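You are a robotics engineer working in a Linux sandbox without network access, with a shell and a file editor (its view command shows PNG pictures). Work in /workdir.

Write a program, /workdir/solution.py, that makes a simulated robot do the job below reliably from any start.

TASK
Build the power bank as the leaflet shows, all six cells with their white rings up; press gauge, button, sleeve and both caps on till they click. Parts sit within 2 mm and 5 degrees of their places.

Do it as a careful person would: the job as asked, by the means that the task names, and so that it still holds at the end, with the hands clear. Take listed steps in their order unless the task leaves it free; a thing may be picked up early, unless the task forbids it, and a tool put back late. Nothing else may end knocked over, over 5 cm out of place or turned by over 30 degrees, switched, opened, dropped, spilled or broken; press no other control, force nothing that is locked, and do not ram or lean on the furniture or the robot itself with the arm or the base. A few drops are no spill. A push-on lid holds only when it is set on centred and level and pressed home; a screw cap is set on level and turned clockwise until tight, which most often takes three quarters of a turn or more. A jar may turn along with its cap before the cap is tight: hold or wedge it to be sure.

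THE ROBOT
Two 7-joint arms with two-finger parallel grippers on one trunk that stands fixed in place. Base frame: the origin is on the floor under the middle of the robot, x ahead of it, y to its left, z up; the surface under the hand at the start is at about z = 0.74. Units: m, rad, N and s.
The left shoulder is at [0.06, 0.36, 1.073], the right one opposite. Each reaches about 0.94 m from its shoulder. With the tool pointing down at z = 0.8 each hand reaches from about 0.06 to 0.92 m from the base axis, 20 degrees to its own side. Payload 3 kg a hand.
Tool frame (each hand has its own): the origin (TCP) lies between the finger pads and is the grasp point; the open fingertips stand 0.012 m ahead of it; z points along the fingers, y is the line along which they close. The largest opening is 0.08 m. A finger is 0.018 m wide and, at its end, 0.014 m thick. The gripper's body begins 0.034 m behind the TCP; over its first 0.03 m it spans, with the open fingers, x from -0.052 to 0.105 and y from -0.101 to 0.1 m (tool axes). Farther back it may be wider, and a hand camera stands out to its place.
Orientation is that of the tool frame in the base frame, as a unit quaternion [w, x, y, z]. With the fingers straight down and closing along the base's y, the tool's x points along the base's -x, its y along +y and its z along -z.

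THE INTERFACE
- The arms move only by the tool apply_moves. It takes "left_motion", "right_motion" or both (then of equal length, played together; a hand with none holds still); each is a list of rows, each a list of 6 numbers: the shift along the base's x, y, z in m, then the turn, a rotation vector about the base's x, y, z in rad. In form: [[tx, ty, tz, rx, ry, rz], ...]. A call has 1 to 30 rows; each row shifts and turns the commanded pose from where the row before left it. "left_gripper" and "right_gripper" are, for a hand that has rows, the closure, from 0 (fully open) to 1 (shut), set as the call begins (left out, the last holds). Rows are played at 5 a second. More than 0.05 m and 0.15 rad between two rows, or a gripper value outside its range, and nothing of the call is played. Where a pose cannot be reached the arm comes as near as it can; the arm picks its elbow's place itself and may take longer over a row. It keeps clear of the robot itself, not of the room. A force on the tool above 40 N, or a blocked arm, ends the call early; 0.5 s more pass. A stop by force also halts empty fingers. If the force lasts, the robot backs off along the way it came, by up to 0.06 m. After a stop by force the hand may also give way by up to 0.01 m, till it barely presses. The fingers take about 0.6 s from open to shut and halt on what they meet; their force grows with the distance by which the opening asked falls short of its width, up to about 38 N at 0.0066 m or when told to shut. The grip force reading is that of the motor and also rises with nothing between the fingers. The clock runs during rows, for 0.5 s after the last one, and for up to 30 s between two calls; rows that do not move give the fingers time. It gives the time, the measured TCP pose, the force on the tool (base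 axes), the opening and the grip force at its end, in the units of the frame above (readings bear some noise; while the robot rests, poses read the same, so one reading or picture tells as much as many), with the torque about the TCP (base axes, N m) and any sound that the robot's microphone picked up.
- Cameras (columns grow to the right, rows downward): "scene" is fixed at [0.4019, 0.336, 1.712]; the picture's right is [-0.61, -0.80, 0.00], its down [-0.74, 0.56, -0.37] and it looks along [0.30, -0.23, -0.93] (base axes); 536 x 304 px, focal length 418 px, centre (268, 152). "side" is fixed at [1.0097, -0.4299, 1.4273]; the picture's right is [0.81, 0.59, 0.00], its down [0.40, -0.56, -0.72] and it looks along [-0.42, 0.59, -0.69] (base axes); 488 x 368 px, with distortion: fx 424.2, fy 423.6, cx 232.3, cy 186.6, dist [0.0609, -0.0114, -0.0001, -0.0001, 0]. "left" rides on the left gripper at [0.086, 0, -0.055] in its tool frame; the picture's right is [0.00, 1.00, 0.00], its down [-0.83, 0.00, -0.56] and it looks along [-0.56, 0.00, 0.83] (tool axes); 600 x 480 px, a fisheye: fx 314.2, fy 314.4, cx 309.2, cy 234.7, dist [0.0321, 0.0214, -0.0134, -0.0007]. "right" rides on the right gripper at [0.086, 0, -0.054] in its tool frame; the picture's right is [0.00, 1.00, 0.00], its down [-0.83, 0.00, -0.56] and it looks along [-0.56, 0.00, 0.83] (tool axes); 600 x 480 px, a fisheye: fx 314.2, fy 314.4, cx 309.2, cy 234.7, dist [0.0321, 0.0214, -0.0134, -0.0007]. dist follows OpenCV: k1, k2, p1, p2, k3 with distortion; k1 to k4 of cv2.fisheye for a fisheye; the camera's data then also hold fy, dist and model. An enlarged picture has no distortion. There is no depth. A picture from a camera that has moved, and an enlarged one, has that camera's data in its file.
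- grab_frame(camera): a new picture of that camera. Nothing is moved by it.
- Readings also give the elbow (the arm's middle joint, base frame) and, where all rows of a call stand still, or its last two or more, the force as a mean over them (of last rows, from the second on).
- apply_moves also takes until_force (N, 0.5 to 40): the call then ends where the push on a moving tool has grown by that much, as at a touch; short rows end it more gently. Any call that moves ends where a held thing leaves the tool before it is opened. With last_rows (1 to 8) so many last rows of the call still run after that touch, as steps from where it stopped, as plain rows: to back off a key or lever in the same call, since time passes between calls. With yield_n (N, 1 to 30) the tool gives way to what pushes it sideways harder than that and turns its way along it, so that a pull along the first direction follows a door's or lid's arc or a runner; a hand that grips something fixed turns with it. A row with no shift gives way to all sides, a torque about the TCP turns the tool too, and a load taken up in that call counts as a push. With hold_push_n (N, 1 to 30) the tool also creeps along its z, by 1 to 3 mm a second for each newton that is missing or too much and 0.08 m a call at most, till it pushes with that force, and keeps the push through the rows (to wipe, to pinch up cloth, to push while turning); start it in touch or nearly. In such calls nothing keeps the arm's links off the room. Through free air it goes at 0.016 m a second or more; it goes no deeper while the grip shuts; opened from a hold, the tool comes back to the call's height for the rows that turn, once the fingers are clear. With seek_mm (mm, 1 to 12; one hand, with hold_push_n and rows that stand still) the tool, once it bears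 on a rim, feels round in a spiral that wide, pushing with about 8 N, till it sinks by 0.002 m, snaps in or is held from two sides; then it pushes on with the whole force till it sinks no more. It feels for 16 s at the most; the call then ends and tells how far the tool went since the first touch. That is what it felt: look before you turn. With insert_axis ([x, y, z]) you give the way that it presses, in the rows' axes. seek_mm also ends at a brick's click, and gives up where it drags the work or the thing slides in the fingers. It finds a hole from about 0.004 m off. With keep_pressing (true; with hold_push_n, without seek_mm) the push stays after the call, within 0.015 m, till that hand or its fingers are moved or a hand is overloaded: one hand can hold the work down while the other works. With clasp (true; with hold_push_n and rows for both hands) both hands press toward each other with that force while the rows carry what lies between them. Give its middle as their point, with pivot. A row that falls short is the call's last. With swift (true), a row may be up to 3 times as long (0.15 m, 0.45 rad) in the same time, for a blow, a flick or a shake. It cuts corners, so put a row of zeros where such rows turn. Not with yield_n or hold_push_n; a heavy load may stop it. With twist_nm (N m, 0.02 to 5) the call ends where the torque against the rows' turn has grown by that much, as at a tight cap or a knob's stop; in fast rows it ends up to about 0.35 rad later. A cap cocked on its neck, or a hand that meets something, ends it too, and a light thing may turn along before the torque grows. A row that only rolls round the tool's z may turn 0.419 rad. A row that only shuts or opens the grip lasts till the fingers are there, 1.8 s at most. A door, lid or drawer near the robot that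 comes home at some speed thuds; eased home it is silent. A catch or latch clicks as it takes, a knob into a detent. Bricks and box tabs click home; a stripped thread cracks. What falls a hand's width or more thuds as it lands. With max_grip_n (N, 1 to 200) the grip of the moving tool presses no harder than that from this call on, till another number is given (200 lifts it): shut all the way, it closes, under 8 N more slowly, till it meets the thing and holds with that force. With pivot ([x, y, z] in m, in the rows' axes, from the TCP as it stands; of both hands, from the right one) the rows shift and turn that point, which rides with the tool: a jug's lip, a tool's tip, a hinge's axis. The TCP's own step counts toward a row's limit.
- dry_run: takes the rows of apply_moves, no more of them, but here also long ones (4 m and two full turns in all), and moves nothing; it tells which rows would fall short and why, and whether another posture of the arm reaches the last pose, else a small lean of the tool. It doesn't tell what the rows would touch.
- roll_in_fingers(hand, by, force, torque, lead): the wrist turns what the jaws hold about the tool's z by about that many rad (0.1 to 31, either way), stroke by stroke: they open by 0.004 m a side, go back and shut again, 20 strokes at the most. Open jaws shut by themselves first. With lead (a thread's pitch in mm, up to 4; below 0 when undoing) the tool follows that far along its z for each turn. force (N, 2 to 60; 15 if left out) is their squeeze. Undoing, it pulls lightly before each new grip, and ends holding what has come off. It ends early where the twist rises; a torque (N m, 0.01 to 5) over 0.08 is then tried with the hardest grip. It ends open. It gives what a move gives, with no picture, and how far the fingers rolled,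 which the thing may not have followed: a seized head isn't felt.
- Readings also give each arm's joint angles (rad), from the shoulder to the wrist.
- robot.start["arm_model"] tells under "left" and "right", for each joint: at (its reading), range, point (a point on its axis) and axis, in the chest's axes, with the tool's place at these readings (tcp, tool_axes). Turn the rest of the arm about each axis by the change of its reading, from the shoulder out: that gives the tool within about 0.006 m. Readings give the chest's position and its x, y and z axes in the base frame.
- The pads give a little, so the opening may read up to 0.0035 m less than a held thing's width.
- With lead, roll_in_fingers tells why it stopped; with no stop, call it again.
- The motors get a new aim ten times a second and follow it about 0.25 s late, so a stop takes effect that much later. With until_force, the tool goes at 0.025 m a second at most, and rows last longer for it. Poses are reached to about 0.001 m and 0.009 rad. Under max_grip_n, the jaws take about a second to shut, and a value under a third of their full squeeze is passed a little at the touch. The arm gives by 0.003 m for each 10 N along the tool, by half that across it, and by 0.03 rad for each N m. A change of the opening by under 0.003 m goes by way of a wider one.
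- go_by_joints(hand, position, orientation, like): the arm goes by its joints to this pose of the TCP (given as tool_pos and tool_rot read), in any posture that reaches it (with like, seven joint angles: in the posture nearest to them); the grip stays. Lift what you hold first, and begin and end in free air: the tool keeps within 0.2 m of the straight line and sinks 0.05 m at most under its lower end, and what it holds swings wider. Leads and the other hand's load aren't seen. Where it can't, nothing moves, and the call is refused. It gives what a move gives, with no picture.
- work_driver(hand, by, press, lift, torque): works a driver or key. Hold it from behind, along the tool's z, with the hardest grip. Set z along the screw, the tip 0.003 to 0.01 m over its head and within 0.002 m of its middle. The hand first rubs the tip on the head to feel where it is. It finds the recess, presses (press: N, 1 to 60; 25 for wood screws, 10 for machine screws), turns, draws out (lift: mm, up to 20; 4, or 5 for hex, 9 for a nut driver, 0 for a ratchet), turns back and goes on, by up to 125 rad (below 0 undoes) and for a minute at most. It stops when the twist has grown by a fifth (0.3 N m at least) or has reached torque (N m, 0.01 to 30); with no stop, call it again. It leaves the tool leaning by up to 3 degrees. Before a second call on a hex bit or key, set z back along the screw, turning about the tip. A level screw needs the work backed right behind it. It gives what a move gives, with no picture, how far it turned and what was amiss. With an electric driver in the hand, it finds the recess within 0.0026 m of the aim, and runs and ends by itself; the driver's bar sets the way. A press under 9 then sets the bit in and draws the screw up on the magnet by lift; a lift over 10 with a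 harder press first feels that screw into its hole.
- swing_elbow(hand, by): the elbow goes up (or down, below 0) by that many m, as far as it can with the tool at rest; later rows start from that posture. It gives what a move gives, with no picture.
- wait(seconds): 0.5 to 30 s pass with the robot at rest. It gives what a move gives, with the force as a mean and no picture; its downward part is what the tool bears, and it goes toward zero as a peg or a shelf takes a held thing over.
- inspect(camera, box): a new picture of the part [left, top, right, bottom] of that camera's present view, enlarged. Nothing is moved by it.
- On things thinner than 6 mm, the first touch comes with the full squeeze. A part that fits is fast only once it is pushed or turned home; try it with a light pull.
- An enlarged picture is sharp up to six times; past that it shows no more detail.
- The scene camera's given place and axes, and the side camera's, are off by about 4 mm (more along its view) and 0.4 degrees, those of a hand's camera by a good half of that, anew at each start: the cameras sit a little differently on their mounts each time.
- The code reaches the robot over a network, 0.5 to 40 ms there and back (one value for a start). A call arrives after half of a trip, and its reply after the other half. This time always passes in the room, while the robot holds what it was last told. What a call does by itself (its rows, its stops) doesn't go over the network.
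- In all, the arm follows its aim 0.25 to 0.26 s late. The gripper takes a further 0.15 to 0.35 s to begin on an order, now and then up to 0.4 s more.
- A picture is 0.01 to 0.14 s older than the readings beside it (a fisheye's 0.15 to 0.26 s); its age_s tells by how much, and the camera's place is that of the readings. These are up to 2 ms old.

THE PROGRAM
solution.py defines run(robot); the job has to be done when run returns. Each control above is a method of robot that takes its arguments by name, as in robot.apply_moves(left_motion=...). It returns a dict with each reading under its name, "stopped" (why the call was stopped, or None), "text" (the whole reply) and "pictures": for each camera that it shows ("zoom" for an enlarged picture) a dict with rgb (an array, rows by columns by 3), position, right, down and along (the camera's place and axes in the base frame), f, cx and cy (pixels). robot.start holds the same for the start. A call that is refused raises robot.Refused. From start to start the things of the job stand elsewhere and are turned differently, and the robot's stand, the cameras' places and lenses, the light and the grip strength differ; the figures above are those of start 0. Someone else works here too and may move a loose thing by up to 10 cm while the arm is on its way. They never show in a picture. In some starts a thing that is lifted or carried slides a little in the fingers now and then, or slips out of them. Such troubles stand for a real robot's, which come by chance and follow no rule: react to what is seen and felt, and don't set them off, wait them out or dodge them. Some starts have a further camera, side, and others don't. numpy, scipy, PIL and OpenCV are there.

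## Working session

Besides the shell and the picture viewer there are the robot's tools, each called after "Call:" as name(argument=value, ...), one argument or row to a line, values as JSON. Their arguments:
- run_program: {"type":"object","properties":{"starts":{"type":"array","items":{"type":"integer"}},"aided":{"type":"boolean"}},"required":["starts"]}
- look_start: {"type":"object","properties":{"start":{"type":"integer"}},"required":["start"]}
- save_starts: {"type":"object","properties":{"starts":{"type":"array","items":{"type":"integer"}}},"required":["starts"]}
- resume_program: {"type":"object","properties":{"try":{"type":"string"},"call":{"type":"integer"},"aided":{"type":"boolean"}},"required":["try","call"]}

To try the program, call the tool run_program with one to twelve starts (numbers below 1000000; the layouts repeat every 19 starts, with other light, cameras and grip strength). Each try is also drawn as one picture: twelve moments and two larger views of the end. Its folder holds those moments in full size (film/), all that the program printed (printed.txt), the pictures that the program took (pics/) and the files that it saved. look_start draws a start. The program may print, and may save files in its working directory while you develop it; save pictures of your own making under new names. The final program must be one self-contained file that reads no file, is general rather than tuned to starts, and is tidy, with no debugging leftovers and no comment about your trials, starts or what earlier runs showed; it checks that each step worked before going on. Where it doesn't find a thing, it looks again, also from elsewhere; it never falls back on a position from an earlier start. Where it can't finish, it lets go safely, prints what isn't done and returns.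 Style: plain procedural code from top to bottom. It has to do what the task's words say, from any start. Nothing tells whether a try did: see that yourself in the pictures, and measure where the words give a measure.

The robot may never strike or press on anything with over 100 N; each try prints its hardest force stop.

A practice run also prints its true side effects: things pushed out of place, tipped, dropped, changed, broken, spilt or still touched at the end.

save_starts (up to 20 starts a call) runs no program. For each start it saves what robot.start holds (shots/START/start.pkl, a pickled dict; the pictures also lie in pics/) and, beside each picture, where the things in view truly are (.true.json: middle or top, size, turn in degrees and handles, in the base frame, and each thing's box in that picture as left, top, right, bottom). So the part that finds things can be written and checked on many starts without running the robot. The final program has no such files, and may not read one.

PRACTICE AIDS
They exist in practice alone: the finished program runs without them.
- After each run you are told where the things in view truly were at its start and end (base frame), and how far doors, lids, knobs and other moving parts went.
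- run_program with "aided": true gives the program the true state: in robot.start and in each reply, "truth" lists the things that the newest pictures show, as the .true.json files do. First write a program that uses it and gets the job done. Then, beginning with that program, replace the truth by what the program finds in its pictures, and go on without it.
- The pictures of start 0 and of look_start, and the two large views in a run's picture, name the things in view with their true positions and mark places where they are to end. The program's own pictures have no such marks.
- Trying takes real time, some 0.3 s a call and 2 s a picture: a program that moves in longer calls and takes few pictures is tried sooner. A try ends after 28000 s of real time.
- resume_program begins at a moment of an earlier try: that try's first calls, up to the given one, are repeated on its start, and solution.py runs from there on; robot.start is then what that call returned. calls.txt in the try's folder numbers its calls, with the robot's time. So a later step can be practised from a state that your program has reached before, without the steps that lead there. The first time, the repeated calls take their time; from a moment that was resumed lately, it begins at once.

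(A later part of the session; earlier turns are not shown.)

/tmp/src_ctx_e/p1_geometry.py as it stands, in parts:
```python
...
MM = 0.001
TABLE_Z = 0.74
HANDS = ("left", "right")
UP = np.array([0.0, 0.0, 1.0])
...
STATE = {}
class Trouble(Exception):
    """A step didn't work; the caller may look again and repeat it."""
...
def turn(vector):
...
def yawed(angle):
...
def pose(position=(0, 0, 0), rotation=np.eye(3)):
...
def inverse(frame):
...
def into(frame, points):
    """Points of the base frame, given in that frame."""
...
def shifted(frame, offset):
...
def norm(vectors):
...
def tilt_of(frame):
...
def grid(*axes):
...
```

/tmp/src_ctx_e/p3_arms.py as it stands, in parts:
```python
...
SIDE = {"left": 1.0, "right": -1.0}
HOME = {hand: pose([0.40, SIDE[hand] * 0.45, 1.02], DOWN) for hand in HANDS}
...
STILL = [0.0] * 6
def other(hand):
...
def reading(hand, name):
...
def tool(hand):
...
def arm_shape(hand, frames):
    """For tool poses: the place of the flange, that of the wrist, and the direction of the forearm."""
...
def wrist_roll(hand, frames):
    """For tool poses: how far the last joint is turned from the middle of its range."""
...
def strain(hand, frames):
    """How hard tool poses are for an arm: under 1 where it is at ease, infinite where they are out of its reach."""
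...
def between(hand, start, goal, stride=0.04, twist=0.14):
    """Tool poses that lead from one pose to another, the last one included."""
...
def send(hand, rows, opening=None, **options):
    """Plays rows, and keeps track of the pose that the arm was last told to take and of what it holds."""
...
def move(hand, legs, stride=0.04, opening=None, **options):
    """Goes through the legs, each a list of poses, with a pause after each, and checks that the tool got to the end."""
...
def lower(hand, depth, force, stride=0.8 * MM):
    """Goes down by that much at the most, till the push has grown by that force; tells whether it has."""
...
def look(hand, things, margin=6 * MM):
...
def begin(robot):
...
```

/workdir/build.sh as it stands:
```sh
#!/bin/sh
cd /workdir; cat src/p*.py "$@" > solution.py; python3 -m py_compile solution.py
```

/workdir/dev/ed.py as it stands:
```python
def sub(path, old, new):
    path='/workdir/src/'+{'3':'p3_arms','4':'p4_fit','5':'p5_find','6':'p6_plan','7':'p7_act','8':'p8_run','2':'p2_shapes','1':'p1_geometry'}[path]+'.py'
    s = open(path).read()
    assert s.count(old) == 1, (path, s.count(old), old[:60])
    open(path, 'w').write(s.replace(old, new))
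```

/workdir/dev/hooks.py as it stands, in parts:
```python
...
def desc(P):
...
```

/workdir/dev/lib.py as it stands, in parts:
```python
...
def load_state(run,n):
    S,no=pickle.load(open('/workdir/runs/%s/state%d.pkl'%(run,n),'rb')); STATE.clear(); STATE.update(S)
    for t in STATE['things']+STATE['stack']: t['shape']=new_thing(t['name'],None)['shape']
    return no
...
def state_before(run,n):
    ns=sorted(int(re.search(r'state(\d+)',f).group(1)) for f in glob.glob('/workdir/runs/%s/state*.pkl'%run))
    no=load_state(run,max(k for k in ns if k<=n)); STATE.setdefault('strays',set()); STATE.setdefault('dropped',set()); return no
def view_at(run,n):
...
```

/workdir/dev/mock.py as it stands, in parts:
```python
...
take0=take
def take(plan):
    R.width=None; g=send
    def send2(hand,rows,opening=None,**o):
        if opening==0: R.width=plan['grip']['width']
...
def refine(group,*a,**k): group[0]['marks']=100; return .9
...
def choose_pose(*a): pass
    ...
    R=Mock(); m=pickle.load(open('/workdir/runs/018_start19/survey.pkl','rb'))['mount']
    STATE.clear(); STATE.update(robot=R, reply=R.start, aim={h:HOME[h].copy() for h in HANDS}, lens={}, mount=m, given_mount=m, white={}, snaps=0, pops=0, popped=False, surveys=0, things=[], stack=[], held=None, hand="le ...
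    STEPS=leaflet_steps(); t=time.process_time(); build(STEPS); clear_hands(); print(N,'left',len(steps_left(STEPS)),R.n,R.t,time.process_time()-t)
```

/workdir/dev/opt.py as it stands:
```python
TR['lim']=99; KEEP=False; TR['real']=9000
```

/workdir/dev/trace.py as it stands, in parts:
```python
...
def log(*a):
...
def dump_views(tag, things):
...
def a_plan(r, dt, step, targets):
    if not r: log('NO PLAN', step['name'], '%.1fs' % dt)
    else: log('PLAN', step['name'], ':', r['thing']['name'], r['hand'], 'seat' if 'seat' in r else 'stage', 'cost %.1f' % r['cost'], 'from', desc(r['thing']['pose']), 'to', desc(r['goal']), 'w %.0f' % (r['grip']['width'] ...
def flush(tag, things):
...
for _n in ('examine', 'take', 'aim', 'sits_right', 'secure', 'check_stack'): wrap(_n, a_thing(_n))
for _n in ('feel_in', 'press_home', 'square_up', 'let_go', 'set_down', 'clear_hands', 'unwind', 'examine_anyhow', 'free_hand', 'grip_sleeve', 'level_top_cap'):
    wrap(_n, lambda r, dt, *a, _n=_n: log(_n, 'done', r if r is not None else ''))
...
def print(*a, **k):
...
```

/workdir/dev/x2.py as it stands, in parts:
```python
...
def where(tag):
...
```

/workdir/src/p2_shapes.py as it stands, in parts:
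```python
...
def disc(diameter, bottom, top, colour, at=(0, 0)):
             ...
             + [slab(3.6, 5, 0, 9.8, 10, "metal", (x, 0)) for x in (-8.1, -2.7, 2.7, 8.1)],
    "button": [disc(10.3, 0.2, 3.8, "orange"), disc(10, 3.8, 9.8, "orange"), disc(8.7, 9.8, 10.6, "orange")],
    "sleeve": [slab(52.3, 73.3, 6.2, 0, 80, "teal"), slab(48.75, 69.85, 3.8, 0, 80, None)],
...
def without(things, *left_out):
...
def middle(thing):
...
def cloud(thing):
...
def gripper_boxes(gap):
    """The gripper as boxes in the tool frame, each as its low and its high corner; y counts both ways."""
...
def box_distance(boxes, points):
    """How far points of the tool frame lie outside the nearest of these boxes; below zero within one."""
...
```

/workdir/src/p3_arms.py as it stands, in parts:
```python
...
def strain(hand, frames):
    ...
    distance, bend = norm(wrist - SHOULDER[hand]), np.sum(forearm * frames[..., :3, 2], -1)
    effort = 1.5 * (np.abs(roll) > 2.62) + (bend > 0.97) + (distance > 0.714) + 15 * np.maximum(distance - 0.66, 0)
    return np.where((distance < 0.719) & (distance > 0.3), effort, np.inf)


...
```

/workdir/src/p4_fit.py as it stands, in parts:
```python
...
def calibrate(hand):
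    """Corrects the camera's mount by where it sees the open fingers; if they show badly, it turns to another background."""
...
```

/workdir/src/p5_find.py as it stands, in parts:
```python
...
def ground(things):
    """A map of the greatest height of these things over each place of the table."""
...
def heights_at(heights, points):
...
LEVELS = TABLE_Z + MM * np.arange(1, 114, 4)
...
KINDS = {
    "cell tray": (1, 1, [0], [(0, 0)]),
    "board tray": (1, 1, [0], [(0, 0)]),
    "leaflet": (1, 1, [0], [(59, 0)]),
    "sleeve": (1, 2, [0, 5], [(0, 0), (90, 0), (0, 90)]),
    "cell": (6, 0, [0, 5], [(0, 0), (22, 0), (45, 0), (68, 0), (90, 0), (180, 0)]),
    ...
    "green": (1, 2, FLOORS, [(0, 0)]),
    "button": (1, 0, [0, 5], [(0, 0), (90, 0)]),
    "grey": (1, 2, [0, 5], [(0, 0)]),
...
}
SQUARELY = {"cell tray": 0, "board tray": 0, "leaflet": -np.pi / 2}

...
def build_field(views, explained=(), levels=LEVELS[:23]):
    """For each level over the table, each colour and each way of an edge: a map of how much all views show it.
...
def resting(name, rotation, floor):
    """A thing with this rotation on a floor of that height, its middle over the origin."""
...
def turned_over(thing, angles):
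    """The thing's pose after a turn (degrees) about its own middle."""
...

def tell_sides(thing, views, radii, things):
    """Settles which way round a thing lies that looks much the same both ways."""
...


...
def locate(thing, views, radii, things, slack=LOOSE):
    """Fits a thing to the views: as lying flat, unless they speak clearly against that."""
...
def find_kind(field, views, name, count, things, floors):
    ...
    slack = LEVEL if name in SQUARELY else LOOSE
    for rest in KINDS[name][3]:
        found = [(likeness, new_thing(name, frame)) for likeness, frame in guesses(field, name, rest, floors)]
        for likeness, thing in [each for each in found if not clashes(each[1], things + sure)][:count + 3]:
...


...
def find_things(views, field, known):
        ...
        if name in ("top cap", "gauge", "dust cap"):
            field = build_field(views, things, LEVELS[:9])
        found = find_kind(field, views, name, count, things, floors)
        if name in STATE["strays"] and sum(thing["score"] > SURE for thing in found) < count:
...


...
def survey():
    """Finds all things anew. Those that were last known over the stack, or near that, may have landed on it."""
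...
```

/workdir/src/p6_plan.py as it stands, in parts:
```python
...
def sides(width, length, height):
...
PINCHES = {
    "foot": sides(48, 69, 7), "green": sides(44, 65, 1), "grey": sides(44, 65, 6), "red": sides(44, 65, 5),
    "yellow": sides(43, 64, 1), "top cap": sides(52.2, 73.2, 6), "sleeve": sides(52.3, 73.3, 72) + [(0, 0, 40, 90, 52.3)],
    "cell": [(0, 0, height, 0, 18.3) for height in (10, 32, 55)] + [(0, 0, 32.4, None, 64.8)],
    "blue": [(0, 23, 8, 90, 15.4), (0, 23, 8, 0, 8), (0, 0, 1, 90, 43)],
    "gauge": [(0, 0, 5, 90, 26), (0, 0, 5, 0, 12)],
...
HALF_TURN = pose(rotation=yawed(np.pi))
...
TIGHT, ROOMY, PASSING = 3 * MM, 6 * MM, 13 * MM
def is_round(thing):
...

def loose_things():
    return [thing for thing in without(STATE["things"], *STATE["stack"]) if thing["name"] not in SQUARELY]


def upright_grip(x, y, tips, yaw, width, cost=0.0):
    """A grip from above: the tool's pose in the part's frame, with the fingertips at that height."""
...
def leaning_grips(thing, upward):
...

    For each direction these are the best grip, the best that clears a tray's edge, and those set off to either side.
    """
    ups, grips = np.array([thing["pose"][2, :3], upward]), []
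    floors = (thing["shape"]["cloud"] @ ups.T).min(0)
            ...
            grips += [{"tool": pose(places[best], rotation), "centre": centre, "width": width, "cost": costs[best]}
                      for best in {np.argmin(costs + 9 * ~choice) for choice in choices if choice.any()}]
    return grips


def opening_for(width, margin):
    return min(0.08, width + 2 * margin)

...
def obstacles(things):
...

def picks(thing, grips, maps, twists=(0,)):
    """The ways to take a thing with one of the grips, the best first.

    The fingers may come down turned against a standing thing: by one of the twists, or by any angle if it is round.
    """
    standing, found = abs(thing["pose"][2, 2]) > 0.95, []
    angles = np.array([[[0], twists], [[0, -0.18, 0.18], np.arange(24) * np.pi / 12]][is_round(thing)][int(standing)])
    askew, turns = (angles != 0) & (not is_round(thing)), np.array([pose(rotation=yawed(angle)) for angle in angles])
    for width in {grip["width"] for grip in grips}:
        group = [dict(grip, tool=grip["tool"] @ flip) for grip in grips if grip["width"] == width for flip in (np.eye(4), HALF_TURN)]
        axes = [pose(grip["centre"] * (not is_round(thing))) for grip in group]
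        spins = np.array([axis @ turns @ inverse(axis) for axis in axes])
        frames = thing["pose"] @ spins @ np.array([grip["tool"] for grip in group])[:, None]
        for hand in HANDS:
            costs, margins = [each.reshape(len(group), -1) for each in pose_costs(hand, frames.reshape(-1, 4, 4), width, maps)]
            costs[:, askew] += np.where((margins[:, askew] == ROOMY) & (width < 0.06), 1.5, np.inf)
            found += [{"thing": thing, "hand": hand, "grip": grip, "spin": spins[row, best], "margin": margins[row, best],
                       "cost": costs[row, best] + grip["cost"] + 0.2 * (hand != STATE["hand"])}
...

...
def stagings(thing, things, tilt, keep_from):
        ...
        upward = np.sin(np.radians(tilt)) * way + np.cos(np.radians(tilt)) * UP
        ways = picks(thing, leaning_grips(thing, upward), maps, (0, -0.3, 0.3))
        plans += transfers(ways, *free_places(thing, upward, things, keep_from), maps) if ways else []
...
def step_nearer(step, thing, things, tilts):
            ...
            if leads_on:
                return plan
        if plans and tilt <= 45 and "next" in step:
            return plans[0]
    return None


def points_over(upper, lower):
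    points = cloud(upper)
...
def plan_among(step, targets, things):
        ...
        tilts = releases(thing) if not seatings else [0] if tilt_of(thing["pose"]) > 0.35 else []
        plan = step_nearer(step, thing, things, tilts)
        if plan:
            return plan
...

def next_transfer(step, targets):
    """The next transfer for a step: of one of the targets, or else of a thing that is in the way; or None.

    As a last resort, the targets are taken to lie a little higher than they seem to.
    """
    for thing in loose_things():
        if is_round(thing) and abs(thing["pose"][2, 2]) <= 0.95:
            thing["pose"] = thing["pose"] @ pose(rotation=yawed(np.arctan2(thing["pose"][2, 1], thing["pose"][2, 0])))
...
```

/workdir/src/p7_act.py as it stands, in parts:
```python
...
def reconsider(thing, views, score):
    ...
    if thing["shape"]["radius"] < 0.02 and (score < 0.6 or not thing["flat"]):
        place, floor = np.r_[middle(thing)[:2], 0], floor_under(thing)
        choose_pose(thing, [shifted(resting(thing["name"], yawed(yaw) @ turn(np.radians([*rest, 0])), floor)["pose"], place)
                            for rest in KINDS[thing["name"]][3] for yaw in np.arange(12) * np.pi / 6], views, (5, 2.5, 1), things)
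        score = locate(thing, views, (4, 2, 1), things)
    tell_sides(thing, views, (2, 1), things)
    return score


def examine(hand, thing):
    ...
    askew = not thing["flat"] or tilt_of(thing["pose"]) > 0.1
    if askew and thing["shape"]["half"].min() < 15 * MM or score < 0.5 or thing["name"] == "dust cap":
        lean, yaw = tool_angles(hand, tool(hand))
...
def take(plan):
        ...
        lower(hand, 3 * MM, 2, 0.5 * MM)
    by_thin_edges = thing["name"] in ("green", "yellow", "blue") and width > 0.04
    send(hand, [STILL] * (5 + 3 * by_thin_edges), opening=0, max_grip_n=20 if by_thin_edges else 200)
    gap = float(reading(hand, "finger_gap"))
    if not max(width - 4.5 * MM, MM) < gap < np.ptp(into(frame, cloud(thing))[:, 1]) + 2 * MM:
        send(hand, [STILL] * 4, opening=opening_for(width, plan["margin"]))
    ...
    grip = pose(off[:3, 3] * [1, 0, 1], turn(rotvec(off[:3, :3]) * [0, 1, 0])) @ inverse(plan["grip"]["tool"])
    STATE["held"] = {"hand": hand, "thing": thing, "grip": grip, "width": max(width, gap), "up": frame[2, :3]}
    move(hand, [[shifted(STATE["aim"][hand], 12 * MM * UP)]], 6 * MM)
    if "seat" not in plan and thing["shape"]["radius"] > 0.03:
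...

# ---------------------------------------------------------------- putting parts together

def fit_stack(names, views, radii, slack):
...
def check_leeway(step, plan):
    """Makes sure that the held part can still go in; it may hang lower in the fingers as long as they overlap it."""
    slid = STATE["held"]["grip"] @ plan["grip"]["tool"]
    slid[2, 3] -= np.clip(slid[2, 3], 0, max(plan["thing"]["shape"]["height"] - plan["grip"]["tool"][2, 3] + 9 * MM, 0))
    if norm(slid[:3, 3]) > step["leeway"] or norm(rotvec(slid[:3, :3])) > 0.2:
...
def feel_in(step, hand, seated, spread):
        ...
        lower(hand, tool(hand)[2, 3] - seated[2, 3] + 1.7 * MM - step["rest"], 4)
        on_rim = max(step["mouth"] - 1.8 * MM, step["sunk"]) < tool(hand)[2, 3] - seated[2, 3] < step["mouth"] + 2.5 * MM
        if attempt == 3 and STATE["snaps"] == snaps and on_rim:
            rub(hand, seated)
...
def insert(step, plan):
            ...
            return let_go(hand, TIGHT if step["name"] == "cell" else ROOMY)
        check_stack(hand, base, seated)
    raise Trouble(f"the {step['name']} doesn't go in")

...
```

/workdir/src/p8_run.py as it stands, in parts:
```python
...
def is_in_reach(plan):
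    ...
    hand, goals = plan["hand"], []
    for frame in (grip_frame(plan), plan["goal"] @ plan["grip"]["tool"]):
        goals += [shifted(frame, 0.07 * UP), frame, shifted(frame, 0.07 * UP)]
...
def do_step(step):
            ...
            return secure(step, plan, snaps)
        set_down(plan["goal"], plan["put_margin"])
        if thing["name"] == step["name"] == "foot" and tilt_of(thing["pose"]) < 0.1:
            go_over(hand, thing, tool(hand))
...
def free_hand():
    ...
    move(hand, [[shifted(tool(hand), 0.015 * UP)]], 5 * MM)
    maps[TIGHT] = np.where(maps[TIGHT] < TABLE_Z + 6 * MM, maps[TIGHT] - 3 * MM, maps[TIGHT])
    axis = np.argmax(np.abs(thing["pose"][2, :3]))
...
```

View /workdir/pics/m.png

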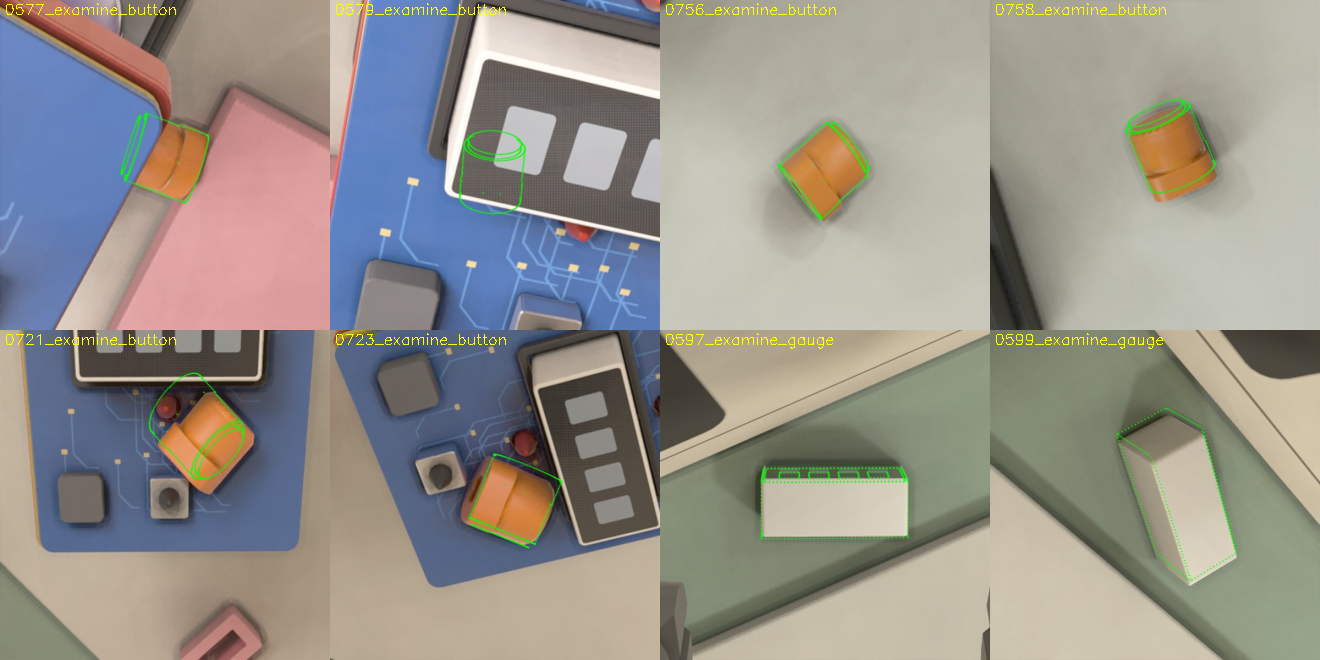

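```bash
cd /workdir && cat > /tmp/e6.py <<'EOF'
exec(open('/workdir/dev/ed.py').read())
sub('2', '''    "button": [disc(10.3, 0.2, 3.8, "orange"), disc(10, 3.8, 9.8, "orange"), disc(8.7, 9.8, 10.6, "orange")],''',
'''    "button": [disc(10.3, 0.2, 3.8, "orange"), disc(4.2, 0.2, 3.8, None), disc(10, 3.8, 9.8, "orange"),
               disc(8.7, 9.8, 10.6, "orange")],''')
sub('3', '''failures=[], strays=set())''', '''failures=[],
                 strays=set(), handled=set())''')
sub('5', '''SQUARELY = {"cell tray": 0''', '''# The flat parts, and the further turns in which they may rest once they have been in a hand.
FLAT = ("green", "grey", "red", "yellow", "blue", "top cap")
TUMBLES = [(180, 0), *[rest for angle in (35, 70, 110, 145) for rest in ((angle, 0), (0, angle))]]
SQUARELY = {"cell tray": 0''')
sub('5', '''"button": (1, 0, [0, 5], [(0, 0), (90, 0)]),''', '''"button": (1, 0, [0, 5], [(0, 0), (90, 0), (180, 0)]),''')
sub('5', '''def tell_sides(thing, views, radii, things):''', '''def may_have_tumbled(name):
    return name in FLAT and name in STATE["handled"]


def tell_sides(thing, views, radii, things):''')
sub('5', '''    for rest in KINDS[name][3]:
        found = [(likeness''', '''    for rest in KINDS[name][3] + TUMBLES * may_have_tumbled(name):
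        found = [(likeness''')
sub('5', '''            field = build_field(views, things, LEVELS[:9])
''', '''            field = build_field(views, things, LEVELS[:20 if may_have_tumbled(name) else 9])
''')
sub('6', '''def picks(thing, grips, maps, twists=(0,)):
    """The ways to take a thing with one of the grips, the best first.

    The fingers may come down turned against a standing thing: by one of the twists, or by any angle if it is round.
    """
    standing, found = abs(thing["pose"][2, 2]) > 0.95, []
    angles = np.array([[[0], twists], [[0, -0.18, 0.18], np.arange(24) * np.pi / 12]][is_round(thing)][int(standing)])
    askew, turns = (angles != 0) & (not is_round(thing)), np.array([pose(rotation=yawed(angle)) for angle in angles])
    for width in {grip["width"] for grip in grips}:
        group = [dict(grip, tool=grip["tool"] @ flip) for grip in grips if grip["width"] == width for flip in (np.eye(4), HALF_TURN)]
        axes = [pose(grip["centre"] * (not is_round(thing))) for grip in group]
        spins = np.array([axis @ turns @ inverse(axis) for axis in axes])
        frames = thing["pose"] @ spins @ np.array([grip["tool"] for grip in group])[:, None]
        for hand in HANDS:
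            costs, margins = [each.reshape(len(group), -1) for each in pose_costs(hand, frames.reshape(-1, 4, 4), width, maps)]
            costs[:, askew] += np.where((margins[:, askew] == ROOMY) & (width < 0.06), 1.5, np.inf)
''', '''def stands(thing):
    return abs(thing["pose"][2, 2]) > 0.95


def goes_between(thing, frame, width):
    """Whether the fingers, open for that width at that pose in the thing's frame, stay clear of it."""
    return box_distance(gripper_boxes(opening_for(width, ROOMY)), into(frame, thing["shape"]["outline"][::2])).min() > MM


def picks(thing, grips, maps, twists=()):
    """The ways to take a thing with one of the grips, the best first.

    The fingers may come down turned about a round thing's axis, or askew by one of the twists, which closing them undoes.
    """
    angles = [0] if not is_round(thing) else np.arange(24) * np.pi / 12 if stands(thing) else [0, -0.18, 0.18]
    twists, found = [] if is_round(thing) and stands(thing) else twists, []
    turns = np.array([pose(rotation=turn(each)) for each in [*np.outer(angles, UP), *np.outer(twists, thing["pose"][2, :3])]])
    for width in {grip["width"] for grip in grips}:
        group = [dict(grip, tool=grip["tool"] @ flip) for grip in grips if grip["width"] == width for flip in (np.eye(4), HALF_TURN)]
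        spins = np.array([pose(grip["centre"]) @ turns @ pose(-grip["centre"]) for grip in group])
        frames = spins @ np.array([grip["tool"] for grip in group])[:, None]
        for hand in HANDS:
            costs, margins = np.reshape(pose_costs(hand, thing["pose"] @ frames.reshape(-1, 4, 4), width, maps), (2, len(group), -1))
            for row, column in np.argwhere(np.isfinite(costs) & (np.arange(len(turns)) >= len(angles))):
                clear = margins[row, column] == ROOMY and goes_between(thing, frames[row, column], width)
                costs[row, column] += 1 + 1.7 * abs(twists[column - len(angles)]) if clear else np.inf
''')
sub('6', '''maps, (0, -0.3, 0.3))''', '''maps, (-0.3, 0.3) if stands(thing) else ())''')
sub('6', '''        if is_round(thing) and abs(thing["pose"][2, 2]) <= 0.95:''', '''        if is_round(thing) and not stands(thing):''')
sub('6', '''def points_over(upper, lower):''', '''def turning_over(thing, things):
    """The best way to take a flat part that lies upside down squarely from behind, for the other hand to take over."""
    if thing["name"] not in FLAT or tilt_of(thing["pose"]) < 1.8:
        return None
    grips = [grip for grip in leaning_grips(thing, thing["pose"][2, :3]) if grip["tool"][2, 2] > 0.85 and not grip["centre"][1]]
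    return next(iter(picks(thing, grips, obstacles(without(things, thing)), (-0.3, 0.3) if stands(thing) else ())), None)


def points_over(upper, lower):''')
sub('6', '''        plan = step_nearer(step, thing, things, tilts)
        if plan:''', '''        plan = turning_over(thing, things) or step_nearer(step, thing, things, tilts)
        if plan:''')
sub('6', '''def next_transfer(step, targets):
    """The next transfer for a step: of one of the targets, or else of a thing that is in the way; or None.

    As a last resort, the targets are taken to lie a little higher than they seem to.
    """
''', '''def snatching(targets):
    """A transfer of a target, just as it lies and with the fingers as far askew as need be, to where there is room."""
    things, plans = STATE["things"], []
    for thing in [each for each in targets if not is_covered(each, things)]:
        up, maps = thing["pose"][2, :3], obstacles(without(things, thing))
        ways = picks(thing, leaning_grips(thing, up), maps, np.outer([1, -1], [0.2, 0.4, 0.6, 0.8, 1.0]).ravel())
        keep_from = [(middle(thing), 0.06)] + [(middle(foot), 0.14) for foot in STATE["stack"][:1]]
        plans += transfers(ways, *free_places(thing, up, things, keep_from), maps)[:1]
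    return min(plans, key=lambda plan: plan["cost"], default=None)


def next_transfer(step, targets):
    """The next transfer for a step: of one of the targets, or else of a thing that is in the way; or None.

    As a last resort, the targets are taken to lie a little higher than they seem to, or are just moved elsewhere.
    """
''')
sub('6', '''        return plan
    for thing in targets:
        thing["pose"] = shifted(thing["pose"], 1.5 * MM * UP)
    return plan_among(step, targets, STATE["things"])''', '''        return plan
    plan = snatching(targets)
    for thing in [] if plan else targets:
        thing["pose"] = shifted(thing["pose"], 1.5 * MM * UP)
    return plan or plan_among(step, targets, STATE["things"]) or snatching(targets)''')
sub('7', '''        place, floor = np.r_[middle(thing)[:2], 0], floor_under(thing)
''', '''        place, floor = np.r_[middle(thing)[:2], 0], max(floor_under(thing), cloud(thing)[:, 2].min() - 2 * MM)
''')
sub('7', '''        score = locate(thing, views, (4, 2, 1), things)
    tell_sides''', '''        score = locate(thing, views, (4, 2, 1), things)
    if may_have_tumbled(thing["name"]):
        choose_pose(thing, [turned_over(thing, angles) for angles in 180 * np.eye(3)], views, (7, 4, 2, 1), things)
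        score = locate(thing, views, (4, 2, 1), things)
    tell_sides''')
sub('7', '''score < 0.5 or thing["name"] == "dust cap":''', '''score < 0.5 or "cap" in thing["name"]:''')
sub('7', '''    STATE["held"] = {"hand": hand, "thing": thing, "grip": grip, "width": max(width, gap), "up": frame[2, :3]}
''', '''    STATE["held"] = {"hand": hand, "thing": thing, "grip": grip, "first_grip": grip, "width": max(width, gap), "up": frame[2, :3]}
    STATE["handled"].add(thing["name"])
''')
sub('7', '''    slid = STATE["held"]["grip"] @ plan["grip"]["tool"]
''', '''    slid = STATE["held"]["grip"] @ inverse(STATE["held"]["first_grip"])
''')
sub('7', '''# ---------------------------------------------------------------- putting parts together
''', '''def meeting(giver, grip):
    """The easiest pose for the held part between the two hands, its top toward the other; and that one's grip for it."""
    held, taker, choices = STATE["held"], other(giver), []
    for x, y, roll in grid([0.66, 0.72], [-0.06, 0.04, 0.14], np.arange(12) * np.pi / 6):
        frame = pose([x, y, TABLE_Z], turn([0, roll, 0]) @ turn([SIDE[giver] * np.pi / 2, 0, 0]))
        for tool_pose in (grip, grip @ HALF_TURN):
            tools = {giver: frame @ inverse(held["grip"]), taker: frame @ tool_pose}
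            cost = sum(strain(hand, shifted(each, 0.2 * UP)) + 0.1 * abs(wrist_roll(hand, each)) for hand, each in tools.items())
            choices.append((cost + 3 * abs(y), frame, tool_pose, tools))
    _, frame, grip, tools = min(choices, key=lambda choice: choice[0])
    return shifted(frame, (0.01 + max(shortfall(hand, each[None], 0.08)[0] for hand, each in tools.items())) * UP), grip


def hand_over():
    """Passes the held part, which is upside down, to the other hand, which faces this one and grips its other two sides."""
    held = STATE["held"]
    giver, taker, thing = held["hand"], other(held["hand"]), held["thing"]
    lengthwise = abs(held["grip"][1, 0]) > 0.7
    width = 2 * thing["shape"]["half"][int(lengthwise)]
    frame, grip = meeting(giver, upright_grip(0, 0, PINCHES[thing["name"]][-1][2] - 4.5, 0 if lengthwise else 90, 0)["tool"])
    travel(giver, frame @ inverse(held["grip"]))
    check_grip(look(giver, [thing], 10 * MM), (2, 1, 0.5))
    travel(taker, thing["pose"] @ grip @ pose(-0.05 * UP), opening_for(width, ROOMY))
    seen = dict(thing)
    refine([seen], [look(taker, [thing], 10 * MM)], (4, 2, 1), slack=(*[1.5 * MM] * 3, *[0.02] * 3))
    move(taker, [[seen["pose"] @ grip @ pose(-0.025 * UP)], [seen["pose"] @ grip]], 5 * MM, until_force=5)
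    gap = close_on(taker, thing, width)
    if abs(gap - width) > 4.5 * MM:
        draw_back(taker)
        go_home(taker)
        raise Trouble(f"the other hand missed the {thing['name']}")
    held.update(hand=taker, grip=inverse(grip), width=max(width, gap), up=-UP)
    draw_back(giver)
    use(taker)


def draw_back(hand):
    send(hand, [STILL] * 5, opening=0.08)
    move(hand, [[STATE["aim"][hand] @ pose(-0.07 * UP)]], 0.015)


# ---------------------------------------------------------------- putting parts together
''')
sub('7', '''def take(plan):
    """Grips the thing of a plan and lifts it a little; a board's thin edges are gripped gently, lest they bite into the pads."""
''', '''def close_on(hand, thing, width):
    """Shuts the fingers and gives their gap; a board's thin edges are gripped gently, lest they bite into the pads."""
    by_thin_edges = thing["name"] in ("green", "yellow", "blue") and width > 0.04
    send(hand, [STILL] * (8 if by_thin_edges else 5), opening=0, max_grip_n=20 if by_thin_edges else 200)
    return float(reading(hand, "finger_gap"))


def take(plan):
    """Grips the thing of a plan and lifts it a little."""
''')
sub('7', '''    by_thin_edges = thing["name"] in ("green", "yellow", "blue") and width > 0.04
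    send(hand, [STILL] * (5 + 3 * by_thin_edges), opening=0, max_grip_n=20 if by_thin_edges else 200)
    gap = float(reading(hand, "finger_gap"))
''', '''    gap = close_on(hand, thing, width)
''')
sub('7', '''        check_stack(hand, base, seated)
    raise''', '''        if spread == 0.9:
            check_stack(hand, base, seated)
    raise''')
sub('7', '''        on_rim = max(step["mouth"] - 1.8 * MM, step["sunk"]) < tool(hand)[2, 3] - seated[2, 3] < step["mouth"] + 2.5 * MM
''', '''        lowest_rim = step["sunk"] if step["rest"] > step["sunk"] else max(step["mouth"] - 1.8 * MM, step["sunk"])
        on_rim = lowest_rim < tool(hand)[2, 3] - seated[2, 3] < step["mouth"] + 2.5 * MM
''')
sub('8', '''maps[TIGHT] - 3 * MM, maps[TIGHT])''', '''maps[TIGHT] - 5 * MM, maps[TIGHT])''')
sub('8', '''    for frame in (grip_frame(plan), plan["goal"] @ plan["grip"]["tool"]):''', '''    for frame in [grip_frame(plan)] + ([plan["goal"] @ plan["grip"]["tool"]] if "goal" in plan else []):''')
sub('8', '''        set_down(plan["goal"], plan["put_margin"])
        if thing["name"] == step''', '''        if "goal" not in plan:
            hand_over()
            free_hand()
            continue
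        set_down(plan["goal"], plan["put_margin"])
        if thing["name"] == step''')
sub('3', '''(distance > 0.714) + 15''', '''1.5 * (distance > 0.71) + 15''')
EOF
python3 /tmp/e6.py; sed -i "s/STATE.setdefault('dropped',set())/STATE.setdefault('handled',set())/" dev/lib.py; sed -i "s/    for t in STATE\['things'\]+STATE\['stack'\]: t\['shape'\]/    STATE.setdefault('handled',set())\n&/" dev/lib.py; sed -i 's/strays=set()/strays=set(),handled=set()/' dev/mock.py; grep -c handled dev/mock.py
cat > dev/mc.py <<'EOF'
exec(open('/workdir/dev/lib.py').read())
rng=np.random.default_rng(int(os.environ.get('SEED',0))); steps=leaflet_steps()
RESTS={'cell':[(90,0)],'red':[(0,0),(180,0)],'yellow':[(0,0),(180,0)],'blue':[(0,0),(180,0)],'gauge':[(0,0),(90,0),(90,0),(180,0)],'button':[(0,0),(90,0),(90,0),(180,0)],
 'sleeve':[(90,0),(0,90)],'top cap':[(0,0),(180,0)],'dust cap':[(62,0),(115,0)]}
idx={}
for f in sorted(glob.glob('/workdir/runs/03[2-9]*/log.txt')):
    seen=set()
    for l in open(f):
        m=re.match(r' *(\d+).*==== STEP (\d+)',l)
        if m and m.group(2) not in seen: seen.add(m.group(2)); idx.setdefault(steps[int(m.group(2))]['name'],[]).append((f.split('/')[-2],int(m.group(1))))
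for name in sys.argv[2:]:
    res=[]; t0=time.time()
    while len(res)<int(sys.argv[1]):
        run,n=idx[name][rng.integers(len(idx[name]))]; st=steps[load_state(run,n)]
        T=[t for t in loose_things() if t['name']==name]
        if not T: continue
        others=without(STATE['things'],*T); H=ground(others); rest=RESTS[name][rng.integers(len(RESTS[name]))]
        th=resting(name,yawed(rng.uniform(0,6.3))@turn(np.radians([*rest,0])),0)
        way=yawed(rng.uniform(0,6.3))[0]; c=middle(STATE['stack'][0])*[1,1,0]; S=ground(STATE['stack'])
        r=next(r for r in np.arange(0.02,0.2,0.001) if heights_at(S,cloud(th)+c+r*way).max()<TABLE_Z+MM); gap=rng.exponential(0.03)
        th['pose'][:3,3]+=c+(r+gap)*way
        h=heights_at(H,cloud(th))
        if np.ptp(h)>MM or middle(th)[0]<0.55: continue
        th['pose'][2,3]+=h.max(); th['views']=[]; STATE['things']=others+[th]; STATE['failures']=[]
        p=next_transfer(st,[th])
        res.append(p is not None)
        if not p and os.environ.get('V'): print('  ',run,n,rest,'gap %.0f'%(gap*1e3),'way',np.round(way[:2],1),'stack',np.round(c[:2]*1e3),'at',np.round(middle(th)[:2]*1e3))
    print(name,sum(res),'of',len(res),'%.1fs each'%((time.time()-t0)/len(res)),flush=True)
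EOF
(V=1 python3 dev/mc.py 30 button gauge "dust cap" cell > /tmp/mc1.txt 2>&1 &) ; V=1 python3 dev/mc.py 30 yellow red blue "top cap" sleeve > /tmp/mc2.txt 2>&1; sleep 5; cat /tmp/mc1.txt /tmp/mc2.txt
```

```text
1
   034_start123 550 (90, 0) gap 0 way [ 1.  -0.3] stack [787. 172.] at [825. 162.]
   033_start98 608 (90, 0) gap 0 way [0.4 0.9] stack [733. -48.] at [747. -17.]
   033_start98 608 (180, 0) gap 13 way [1.  0.1] stack [733. -48.] at [795. -42.]
   034_start127 980 (90, 0) gap 14 way [-0.5 -0.8] stack [780. 152.] at [753. 110.]
   032_start93 823 (90, 0) gap 3 way [-0.7  0.7] stack [711.  12.] at [676.  47.]
   033_start99 629 (90, 0) gap 26 way [0.9 0.4] stack [729. -58.] at [784. -32.]
   032_start91 696 (90, 0) gap 0 way [0.9 0.4] stack [629. 159.] at [674. 179.]
   032_start87 536 (90, 0) gap 0 way [1.  0.2] stack [693. 145.] at [742. 154.]
   032_start86 588 (180, 0) gap 1 way [1.  0.3] stack [734.   4.] at [769.  13.]
   033_start104 653 (90, 0) gap 3 way [0.9 0.4] stack [783. 169.] at [823. 187.]
   032_start85 607 (90, 0) gap 1 way [0.5 0.9] stack [634. -93.] at [652. -61.]
button 19 of 30 1.0s each
   033_start113 520 (90, 0) gap 24 way [0.5 0.9] stack [776. 146.] at [809. 200.]
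   032_start89 594 (90, 0) gap 3 way [ 1. -0.] stack [784. 150.] at [841. 150.]
   033_start97 503 (90, 0) gap 2 way [-0.9  0.5] stack [633. -96.] at [594. -73.]
   034_start114 533 (90, 0) gap 1 way [-0.6 -0.8] stack [670. -89.] at [ 646. -121.]
   034_start123 492 (0, 0) gap 20 way [ 0.4 -0.9] stack [786. 171.] at [814. 115.]
   034_start114 533 (0, 0) gap 2 way [0.9 0.3] stack [670. -89.] at [716. -72.]
   033_start113 520 (0, 0) gap 6 way [ 0.2 -1. ] stack [776. 146.] at [785.  91.]
   033_start98 576 (90, 0) gap 6 way [0.9 0.4] stack [733. -49.] at [778. -27.]
gauge 22 of 30 1.1s each
   033_start98 486 (180, 0) gap 0 way [0.4 0.9] stack [734. -50.] at [760.   6.]
   034_start129 655 (0, 0) gap 26 way [-0.9 -0.3] stack [636. 167.] at [551. 136.]
   034_start128 456 (180, 0) gap 18 way [0.1 1. ] stack [711. -39.] at [716.  40.]
   033_start111 438 (180, 0) gap 34 way [1.  0.2] stack [623. -92.] at [719. -68.]
   033_start98 486 (180, 0) gap 5 way [0.7 0.7] stack [734. -50.] at [776.  -4.]
   033_start95 616 (180, 0) gap 12 way [0.7 0.8] stack [670. -90.] at [718. -34.]
   034_start123 427 (180, 0) gap 28 way [-1.  0.] stack [786. 171.] at [686. 172.]
   032_start86 470 (0, 0) gap 8 way [0.7 0.7] stack [735.   4.] at [799.  64.]
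   033_start111 438 (180, 0) gap 21 way [0.7 0.7] stack [623. -92.] at [689. -18.]
   034_start127 559 (0, 0) gap 4 way [-0.9  0.4] stack [779. 152.] at [706. 188.]
   032_start87 420 (180, 0) gap 2 way [1.  0.1] stack [693. 146.] at [775. 157.]
   033_start111 438 (180, 0) gap 52 way [ 0.3 -0.9] stack [623. -92.] at [ 664. -209.]
   034_start129 655 (180, 0) gap 8 way [-0.8 -0.5] stack [636. 167.] at [561. 118.]
   033_start99 455 (0, 0) gap 53 way [-0.1  1. ] stack [727. -57.] at [715.  60.]
   034_start129 655 (0, 0) gap 5 way [-1.  -0.1] stack [636. 167.] at [559. 155.]
   033_start98 486 (0, 0) gap 22 way [0.2 1. ] stack [734. -50.] at [747.  33.]
   033_start97 429 (180, 0) gap 25 way [-0.7 -0.7] stack [632. -96.] at [ 565. -165.]
   033_start95 616 (0, 0) gap 6 way [0.8 0.5] stack [670. -90.] at [723. -57.]
   034_start118 520 (0, 0) gap 105 way [ 1.  -0.3] stack [729. -58.] at [ 892. -106.]
   034_start123 427 (180, 0) gap 38 way [-1.   0.2] stack [786. 171.] at [690. 192.]
yellow 10 of 30 0.6s each
red 30 of 30 0.3s each
   032_start86 500 (0, 0) gap 17 way [ 1.  -0.1] stack [737.   3.] at [810.  -7.]
   033_start98 545 (0, 0) gap 7 way [0.8 0.6] stack [734. -49.] at [789.  -7.]
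   032_start86 500 (180, 0) gap 12 way [-0.7  0.7] stack [737.   3.] at [685.  59.]
blue 27 of 30 0.4s each
   032_start90 653 (0, 0) gap 5 way [0.8 0.5] stack [708. -37.] at [777.   7.]
top cap 29 of 30 0.2s each
sleeve 30 of 30 0.6s each
```

```bash
cd /workdir && tail -22 /tmp/mc1.txt; cat > /tmp/e7.py <<'EOF'
exec(open('/workdir/dev/ed.py').read())
sub('6', '''    For each direction these are the best grip, the best that clears a tray's edge, and those set off to either side.
    """''', '''    For each direction these are the best grip, the best that clears a tray's edge, and those set off to either side.
    A thin board can also be pinched with just the corners of the fingers.
    """''')
sub('6', '''                      for best in {np.argmin(costs + 9 * ~choice) for choice in choices if choice.any()}]
''', '''                      for best in {np.argmin(costs + 9 * ~choice) for choice in choices if choice.any()}]
            if not choices[0].any() and has_thin_edges(thing, width) and ups[0] @ ups[1] > 0.995:
                corner = rotation @ [-9 * np.sign(ups[0] @ rotation[:, 0]), 0, 12] * MM
                place = centre - corner + ups[0] * (floors[0] + 0.5 * MM - centre @ ups[0])
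                grips.append({"tool": pose(place, rotation), "centre": centre, "width": width, "cost": 4.0})
''')
sub('6', '''def loose_things():''', '''def has_thin_edges(thing, width):
    return thing["name"] in ("green", "yellow", "blue") and width > 0.04


def loose_things():''')
sub('6', '''if grip["tool"][2, 2] > 0.85 and not grip["centre"][1]]''', '''
             if grip["tool"][2, 2] > 0.85 and grip["centre"][1] == 0 and grip["cost"] < 4]''')
sub('6', '''thing["pose"][2, :3]) 
''', '''thing["pose"][2, :3])
''')
sub('7', '''    by_thin_edges = thing["name"] in ("green", "yellow", "blue") and width > 0.04
    send(hand, [STILL] * (8 if by_thin_edges else 5), opening=0, max_grip_n=20 if by_thin_edges else 200)
''', '''    rows, force = (8, 20) if has_thin_edges(thing, width) else (5, 200)
    send(hand, [STILL] * rows, opening=0, max_grip_n=force)
''')
EOF
python3 /tmp/e7.py; V=1 python3 dev/mc.py 30 yellow blue
python3 - <<'EOF'
s=open('/workdir/dev/trace.py').read()
s=s.replace("""    else: log('PLAN', step['name']""","""    elif 'grip' not in r: log('PLAN', step['name'], [k for k in r])
    else: log('PLAN', step['name']""").replace("'seat' if 'seat' in r else 'stage'","'seat' if 'seat' in r else 'stage' if 'goal' in r else 'flip'").replace("desc(r['goal'])","desc(r.get('goal', np.eye(4)))").replace("'level_top_cap'):","'level_top_cap', 'hand_over'):")
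open('/workdir/dev/trace.py','w').write(s)
EOF
cat > dev/exp_flip.py <<'EOF'


def the(name): return [t for t in loose_things() if t['name'] == name][0]
def ready(fn):
    for _ in range(8):
        plan = fn()
        if not plan: raise Trouble('no plan')
        a_plan(plan, 0, {'name': 'x'}, 0)
        hand, thing = plan['hand'], plan['thing']; use(hand)
        if not is_in_reach(plan): continue
        if not any(v['hand'] == hand for v in thing.get('views', [])):
            go_over(hand, thing, grip_frame(plan), opening_for(plan['grip']['width'], plan['margin'])); examine(hand, thing); continue
        return plan
def stage(name, lo, hi):
    th = the(name); up = th['pose'][2, :3]; maps = obstacles(without(STATE['things'], th))
    G = [g for g in leaning_grips(th, up) if lo <= np.degrees(np.arccos(min(1, -up @ g['tool'][:3, 2]))) <= hi and g['centre'][1] == 0]
    maps[TIGHT] = maps[TIGHT] - 0.1 * MM
    return next(iter(transfers(picks(th, G, maps), *free_places(th, up, STATE['things'], []), maps)), None)
def run0(robot):
    begin(robot)
    for hand in HANDS: calibrate(hand)
    survey()
    name = EXP[int(np.argmin([norm(middle(the('sleeve'))[:2] - p) for p in EXPK]))]
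    log('EXP', name)
    try:
        if name == 'lean':
            for lo, hi in ((0, 5), (14, 23), (29, 38), (44, 53), (59, 68), (29, 38), (44, 53)):
                try:
                    plan = ready(lambda: stage('yellow', lo, hi)); take(plan); set_down(plan['goal'], plan['put_margin']); print('lean ok', lo)
                except Trouble as e:
                    print('lean', lo, e); clear_hands()
                    if STATE['unsure']: survey()
            return
        plan = ready(lambda: stage(name, 0, 5)); take(plan); h = STATE['held']; th = h['thing']
        th['pose'] = turned_over(th, (0, 180, 0)); h['grip'] = inverse(tool(h['hand'])) @ th['pose']
        hand_over()
        try: free_hand()
        except Trouble as e:
            print(e); hand = h['hand']; lower(hand, 0.03, 3, 2 * MM); let_go(hand, ROOMY)
        clear_hands(); survey(); examine_anyhow(the(name))
        plan = ready(lambda: turning_over(the(name), STATE['things'])); take(plan); hand_over(); free_hand()
        examine_anyhow(the(name)); print('flipped back')
    except Trouble as e:
        print('EXP trouble', e); dump_views('x', STATE['things'])
    clear_hands()
EXP = ['yellow', 'lean', 'top cap', 'red']
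EXPK = np.array([(0.816, 0.068), (0.751, -0.214), (0.734, -0.089), (0.716, -0.194)])
EOF
./build.sh dev/hooks.py dev/trace.py dev/opt.py dev/exp_flip.py; cat > dev/n14.py <<'EOF'
exec(open('/workdir/dev/lib.py').read())
load_state('034_start122',430)
th=[t for t in loose_things() if t['name']=='yellow'][0]; th['pose']=turned_over(th,(0,180,0))
p=turning_over(th,STATE['things']); print(p['hand'],p['cost'],desc(p['grip']['tool']))
for giver in HANDS:
    STATE['held']=dict(hand=giver,thing=th,grip=inverse(p['grip']['tool']),width=.043); STATE['reply']={h+'_finger_gap':0.043 for h in HANDS}
    t=time.time(); f,g=meeting(giver,upright_grip(0,0,-3.5,0,0)['tool']); print(time.time()-t)
    for h,F in ((giver,f@p['grip']['tool']),(other(giver),f@g)): print(h,np.round(F[:3],2).T.tolist(),strain(h,F),np.round(wrist_roll(h,np.array(between(h,HOME[h],F))),1),np.round(arm_shape(h,F)[2]@F[:3,2],2))
EOF
python3 dev/n14.py
```

```text
   033_start113 520 (90, 0) gap 24 way [0.5 0.9] stack [776. 146.] at [809. 200.]
   032_start89 594 (90, 0) gap 3 way [ 1. -0.] stack [784. 150.] at [841. 150.]
   033_start97 503 (90, 0) gap 2 way [-0.9  0.5] stack [633. -96.] at [594. -73.]
   034_start114 533 (90, 0) gap 1 way [-0.6 -0.8] stack [670. -89.] at [ 646. -121.]
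   034_start123 492 (0, 0) gap 20 way [ 0.4 -0.9] stack [786. 171.] at [814. 115.]
   034_start114 533 (0, 0) gap 2 way [0.9 0.3] stack [670. -89.] at [716. -72.]
   033_start113 520 (0, 0) gap 6 way [ 0.2 -1. ] stack [776. 146.] at [785.  91.]
   033_start98 576 (90, 0) gap 6 way [0.9 0.4] stack [733. -49.] at [778. -27.]
gauge 22 of 30 1.1s each
   032_start85 720 (115, 0) gap 8 way [0.9 0.3] stack [632. -94.] at [691. -74.]
   034_start114 787 (115, 0) gap 0 way [ 0.8 -0.6] stack [669. -88.] at [ 709. -116.]
   034_start118 789 (62, 0) gap 5 way [0.2 1. ] stack [729. -58.] at [739.  -9.]
   034_start123 1352 (62, 0) gap 6 way [ 0.4 -0.9] stack [787. 172.] at [804. 129.]
   034_start118 789 (115, 0) gap 2 way [ 0.2 -1. ] stack [729. -58.] at [ 741. -114.]
   033_start113 680 (115, 0) gap 7 way [-0.3 -1. ] stack [777. 147.] at [765. 104.]
   033_start95 928 (62, 0) gap 4 way [-0.8  0.6] stack [672. -89.] at [631. -54.]
   033_start113 680 (115, 0) gap 15 way [0.9 0.3] stack [777. 147.] at [836. 168.]
   034_start120 828 (115, 0) gap 1 way [-1.  0.] stack [657. -87.] at [619. -86.]
   033_start100 874 (115, 0) gap 0 way [ 0.6 -0.8] stack [620. 160.] at [645. 128.]
   033_start98 715 (62, 0) gap 14 way [ 0.6 -0.8] stack [733. -48.] at [ 772. -102.]
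dust cap 19 of 30 0.8s each
cell 30 of 30 1.3s each
   033_start98 486 (180, 0) gap 5 way [0.7 0.7] stack [734. -50.] at [776.  -4.]
   032_start86 470 (0, 0) gap 8 way [0.7 0.7] stack [735.   4.] at [799.  64.]
   034_start127 559 (0, 0) gap 4 way [-0.9  0.4] stack [779. 152.] at [706. 188.]
yellow 27 of 30 0.6s each
   034_start129 692 (180, 0) gap 4 way [-1.   0.1] stack [635. 168.] at [569. 175.]
   034_start129 692 (180, 0) gap 6 way [ 1.  -0.2] stack [635. 168.] at [702. 153.]
   034_start129 692 (180, 0) gap 3 way [ 0.6 -0.8] stack [635. 168.] at [677. 117.]
   032_start93 681 (180, 0) gap 20 way [1.  0.3] stack [711.  13.] at [796.  35.]
   032_start86 500 (180, 0) gap 20 way [0.5 0.9] stack [737.   3.] at [781.  76.]
blue 25 of 30 0.4s eachTraceback (most recent call last):
  File "/workdir/dev/n14.py", line 3, in <module>
    th=[t for t in loose_things() if t['name']=='yellow'][0]; th['pose']=turned_over(th,(0,180,0))
       ~~~~~~~~~~~~~~~~~~~~~~~~~~~~~~~~~~~~~~~~~~~~~~~~~~^^^
IndexError: list index out of range
```

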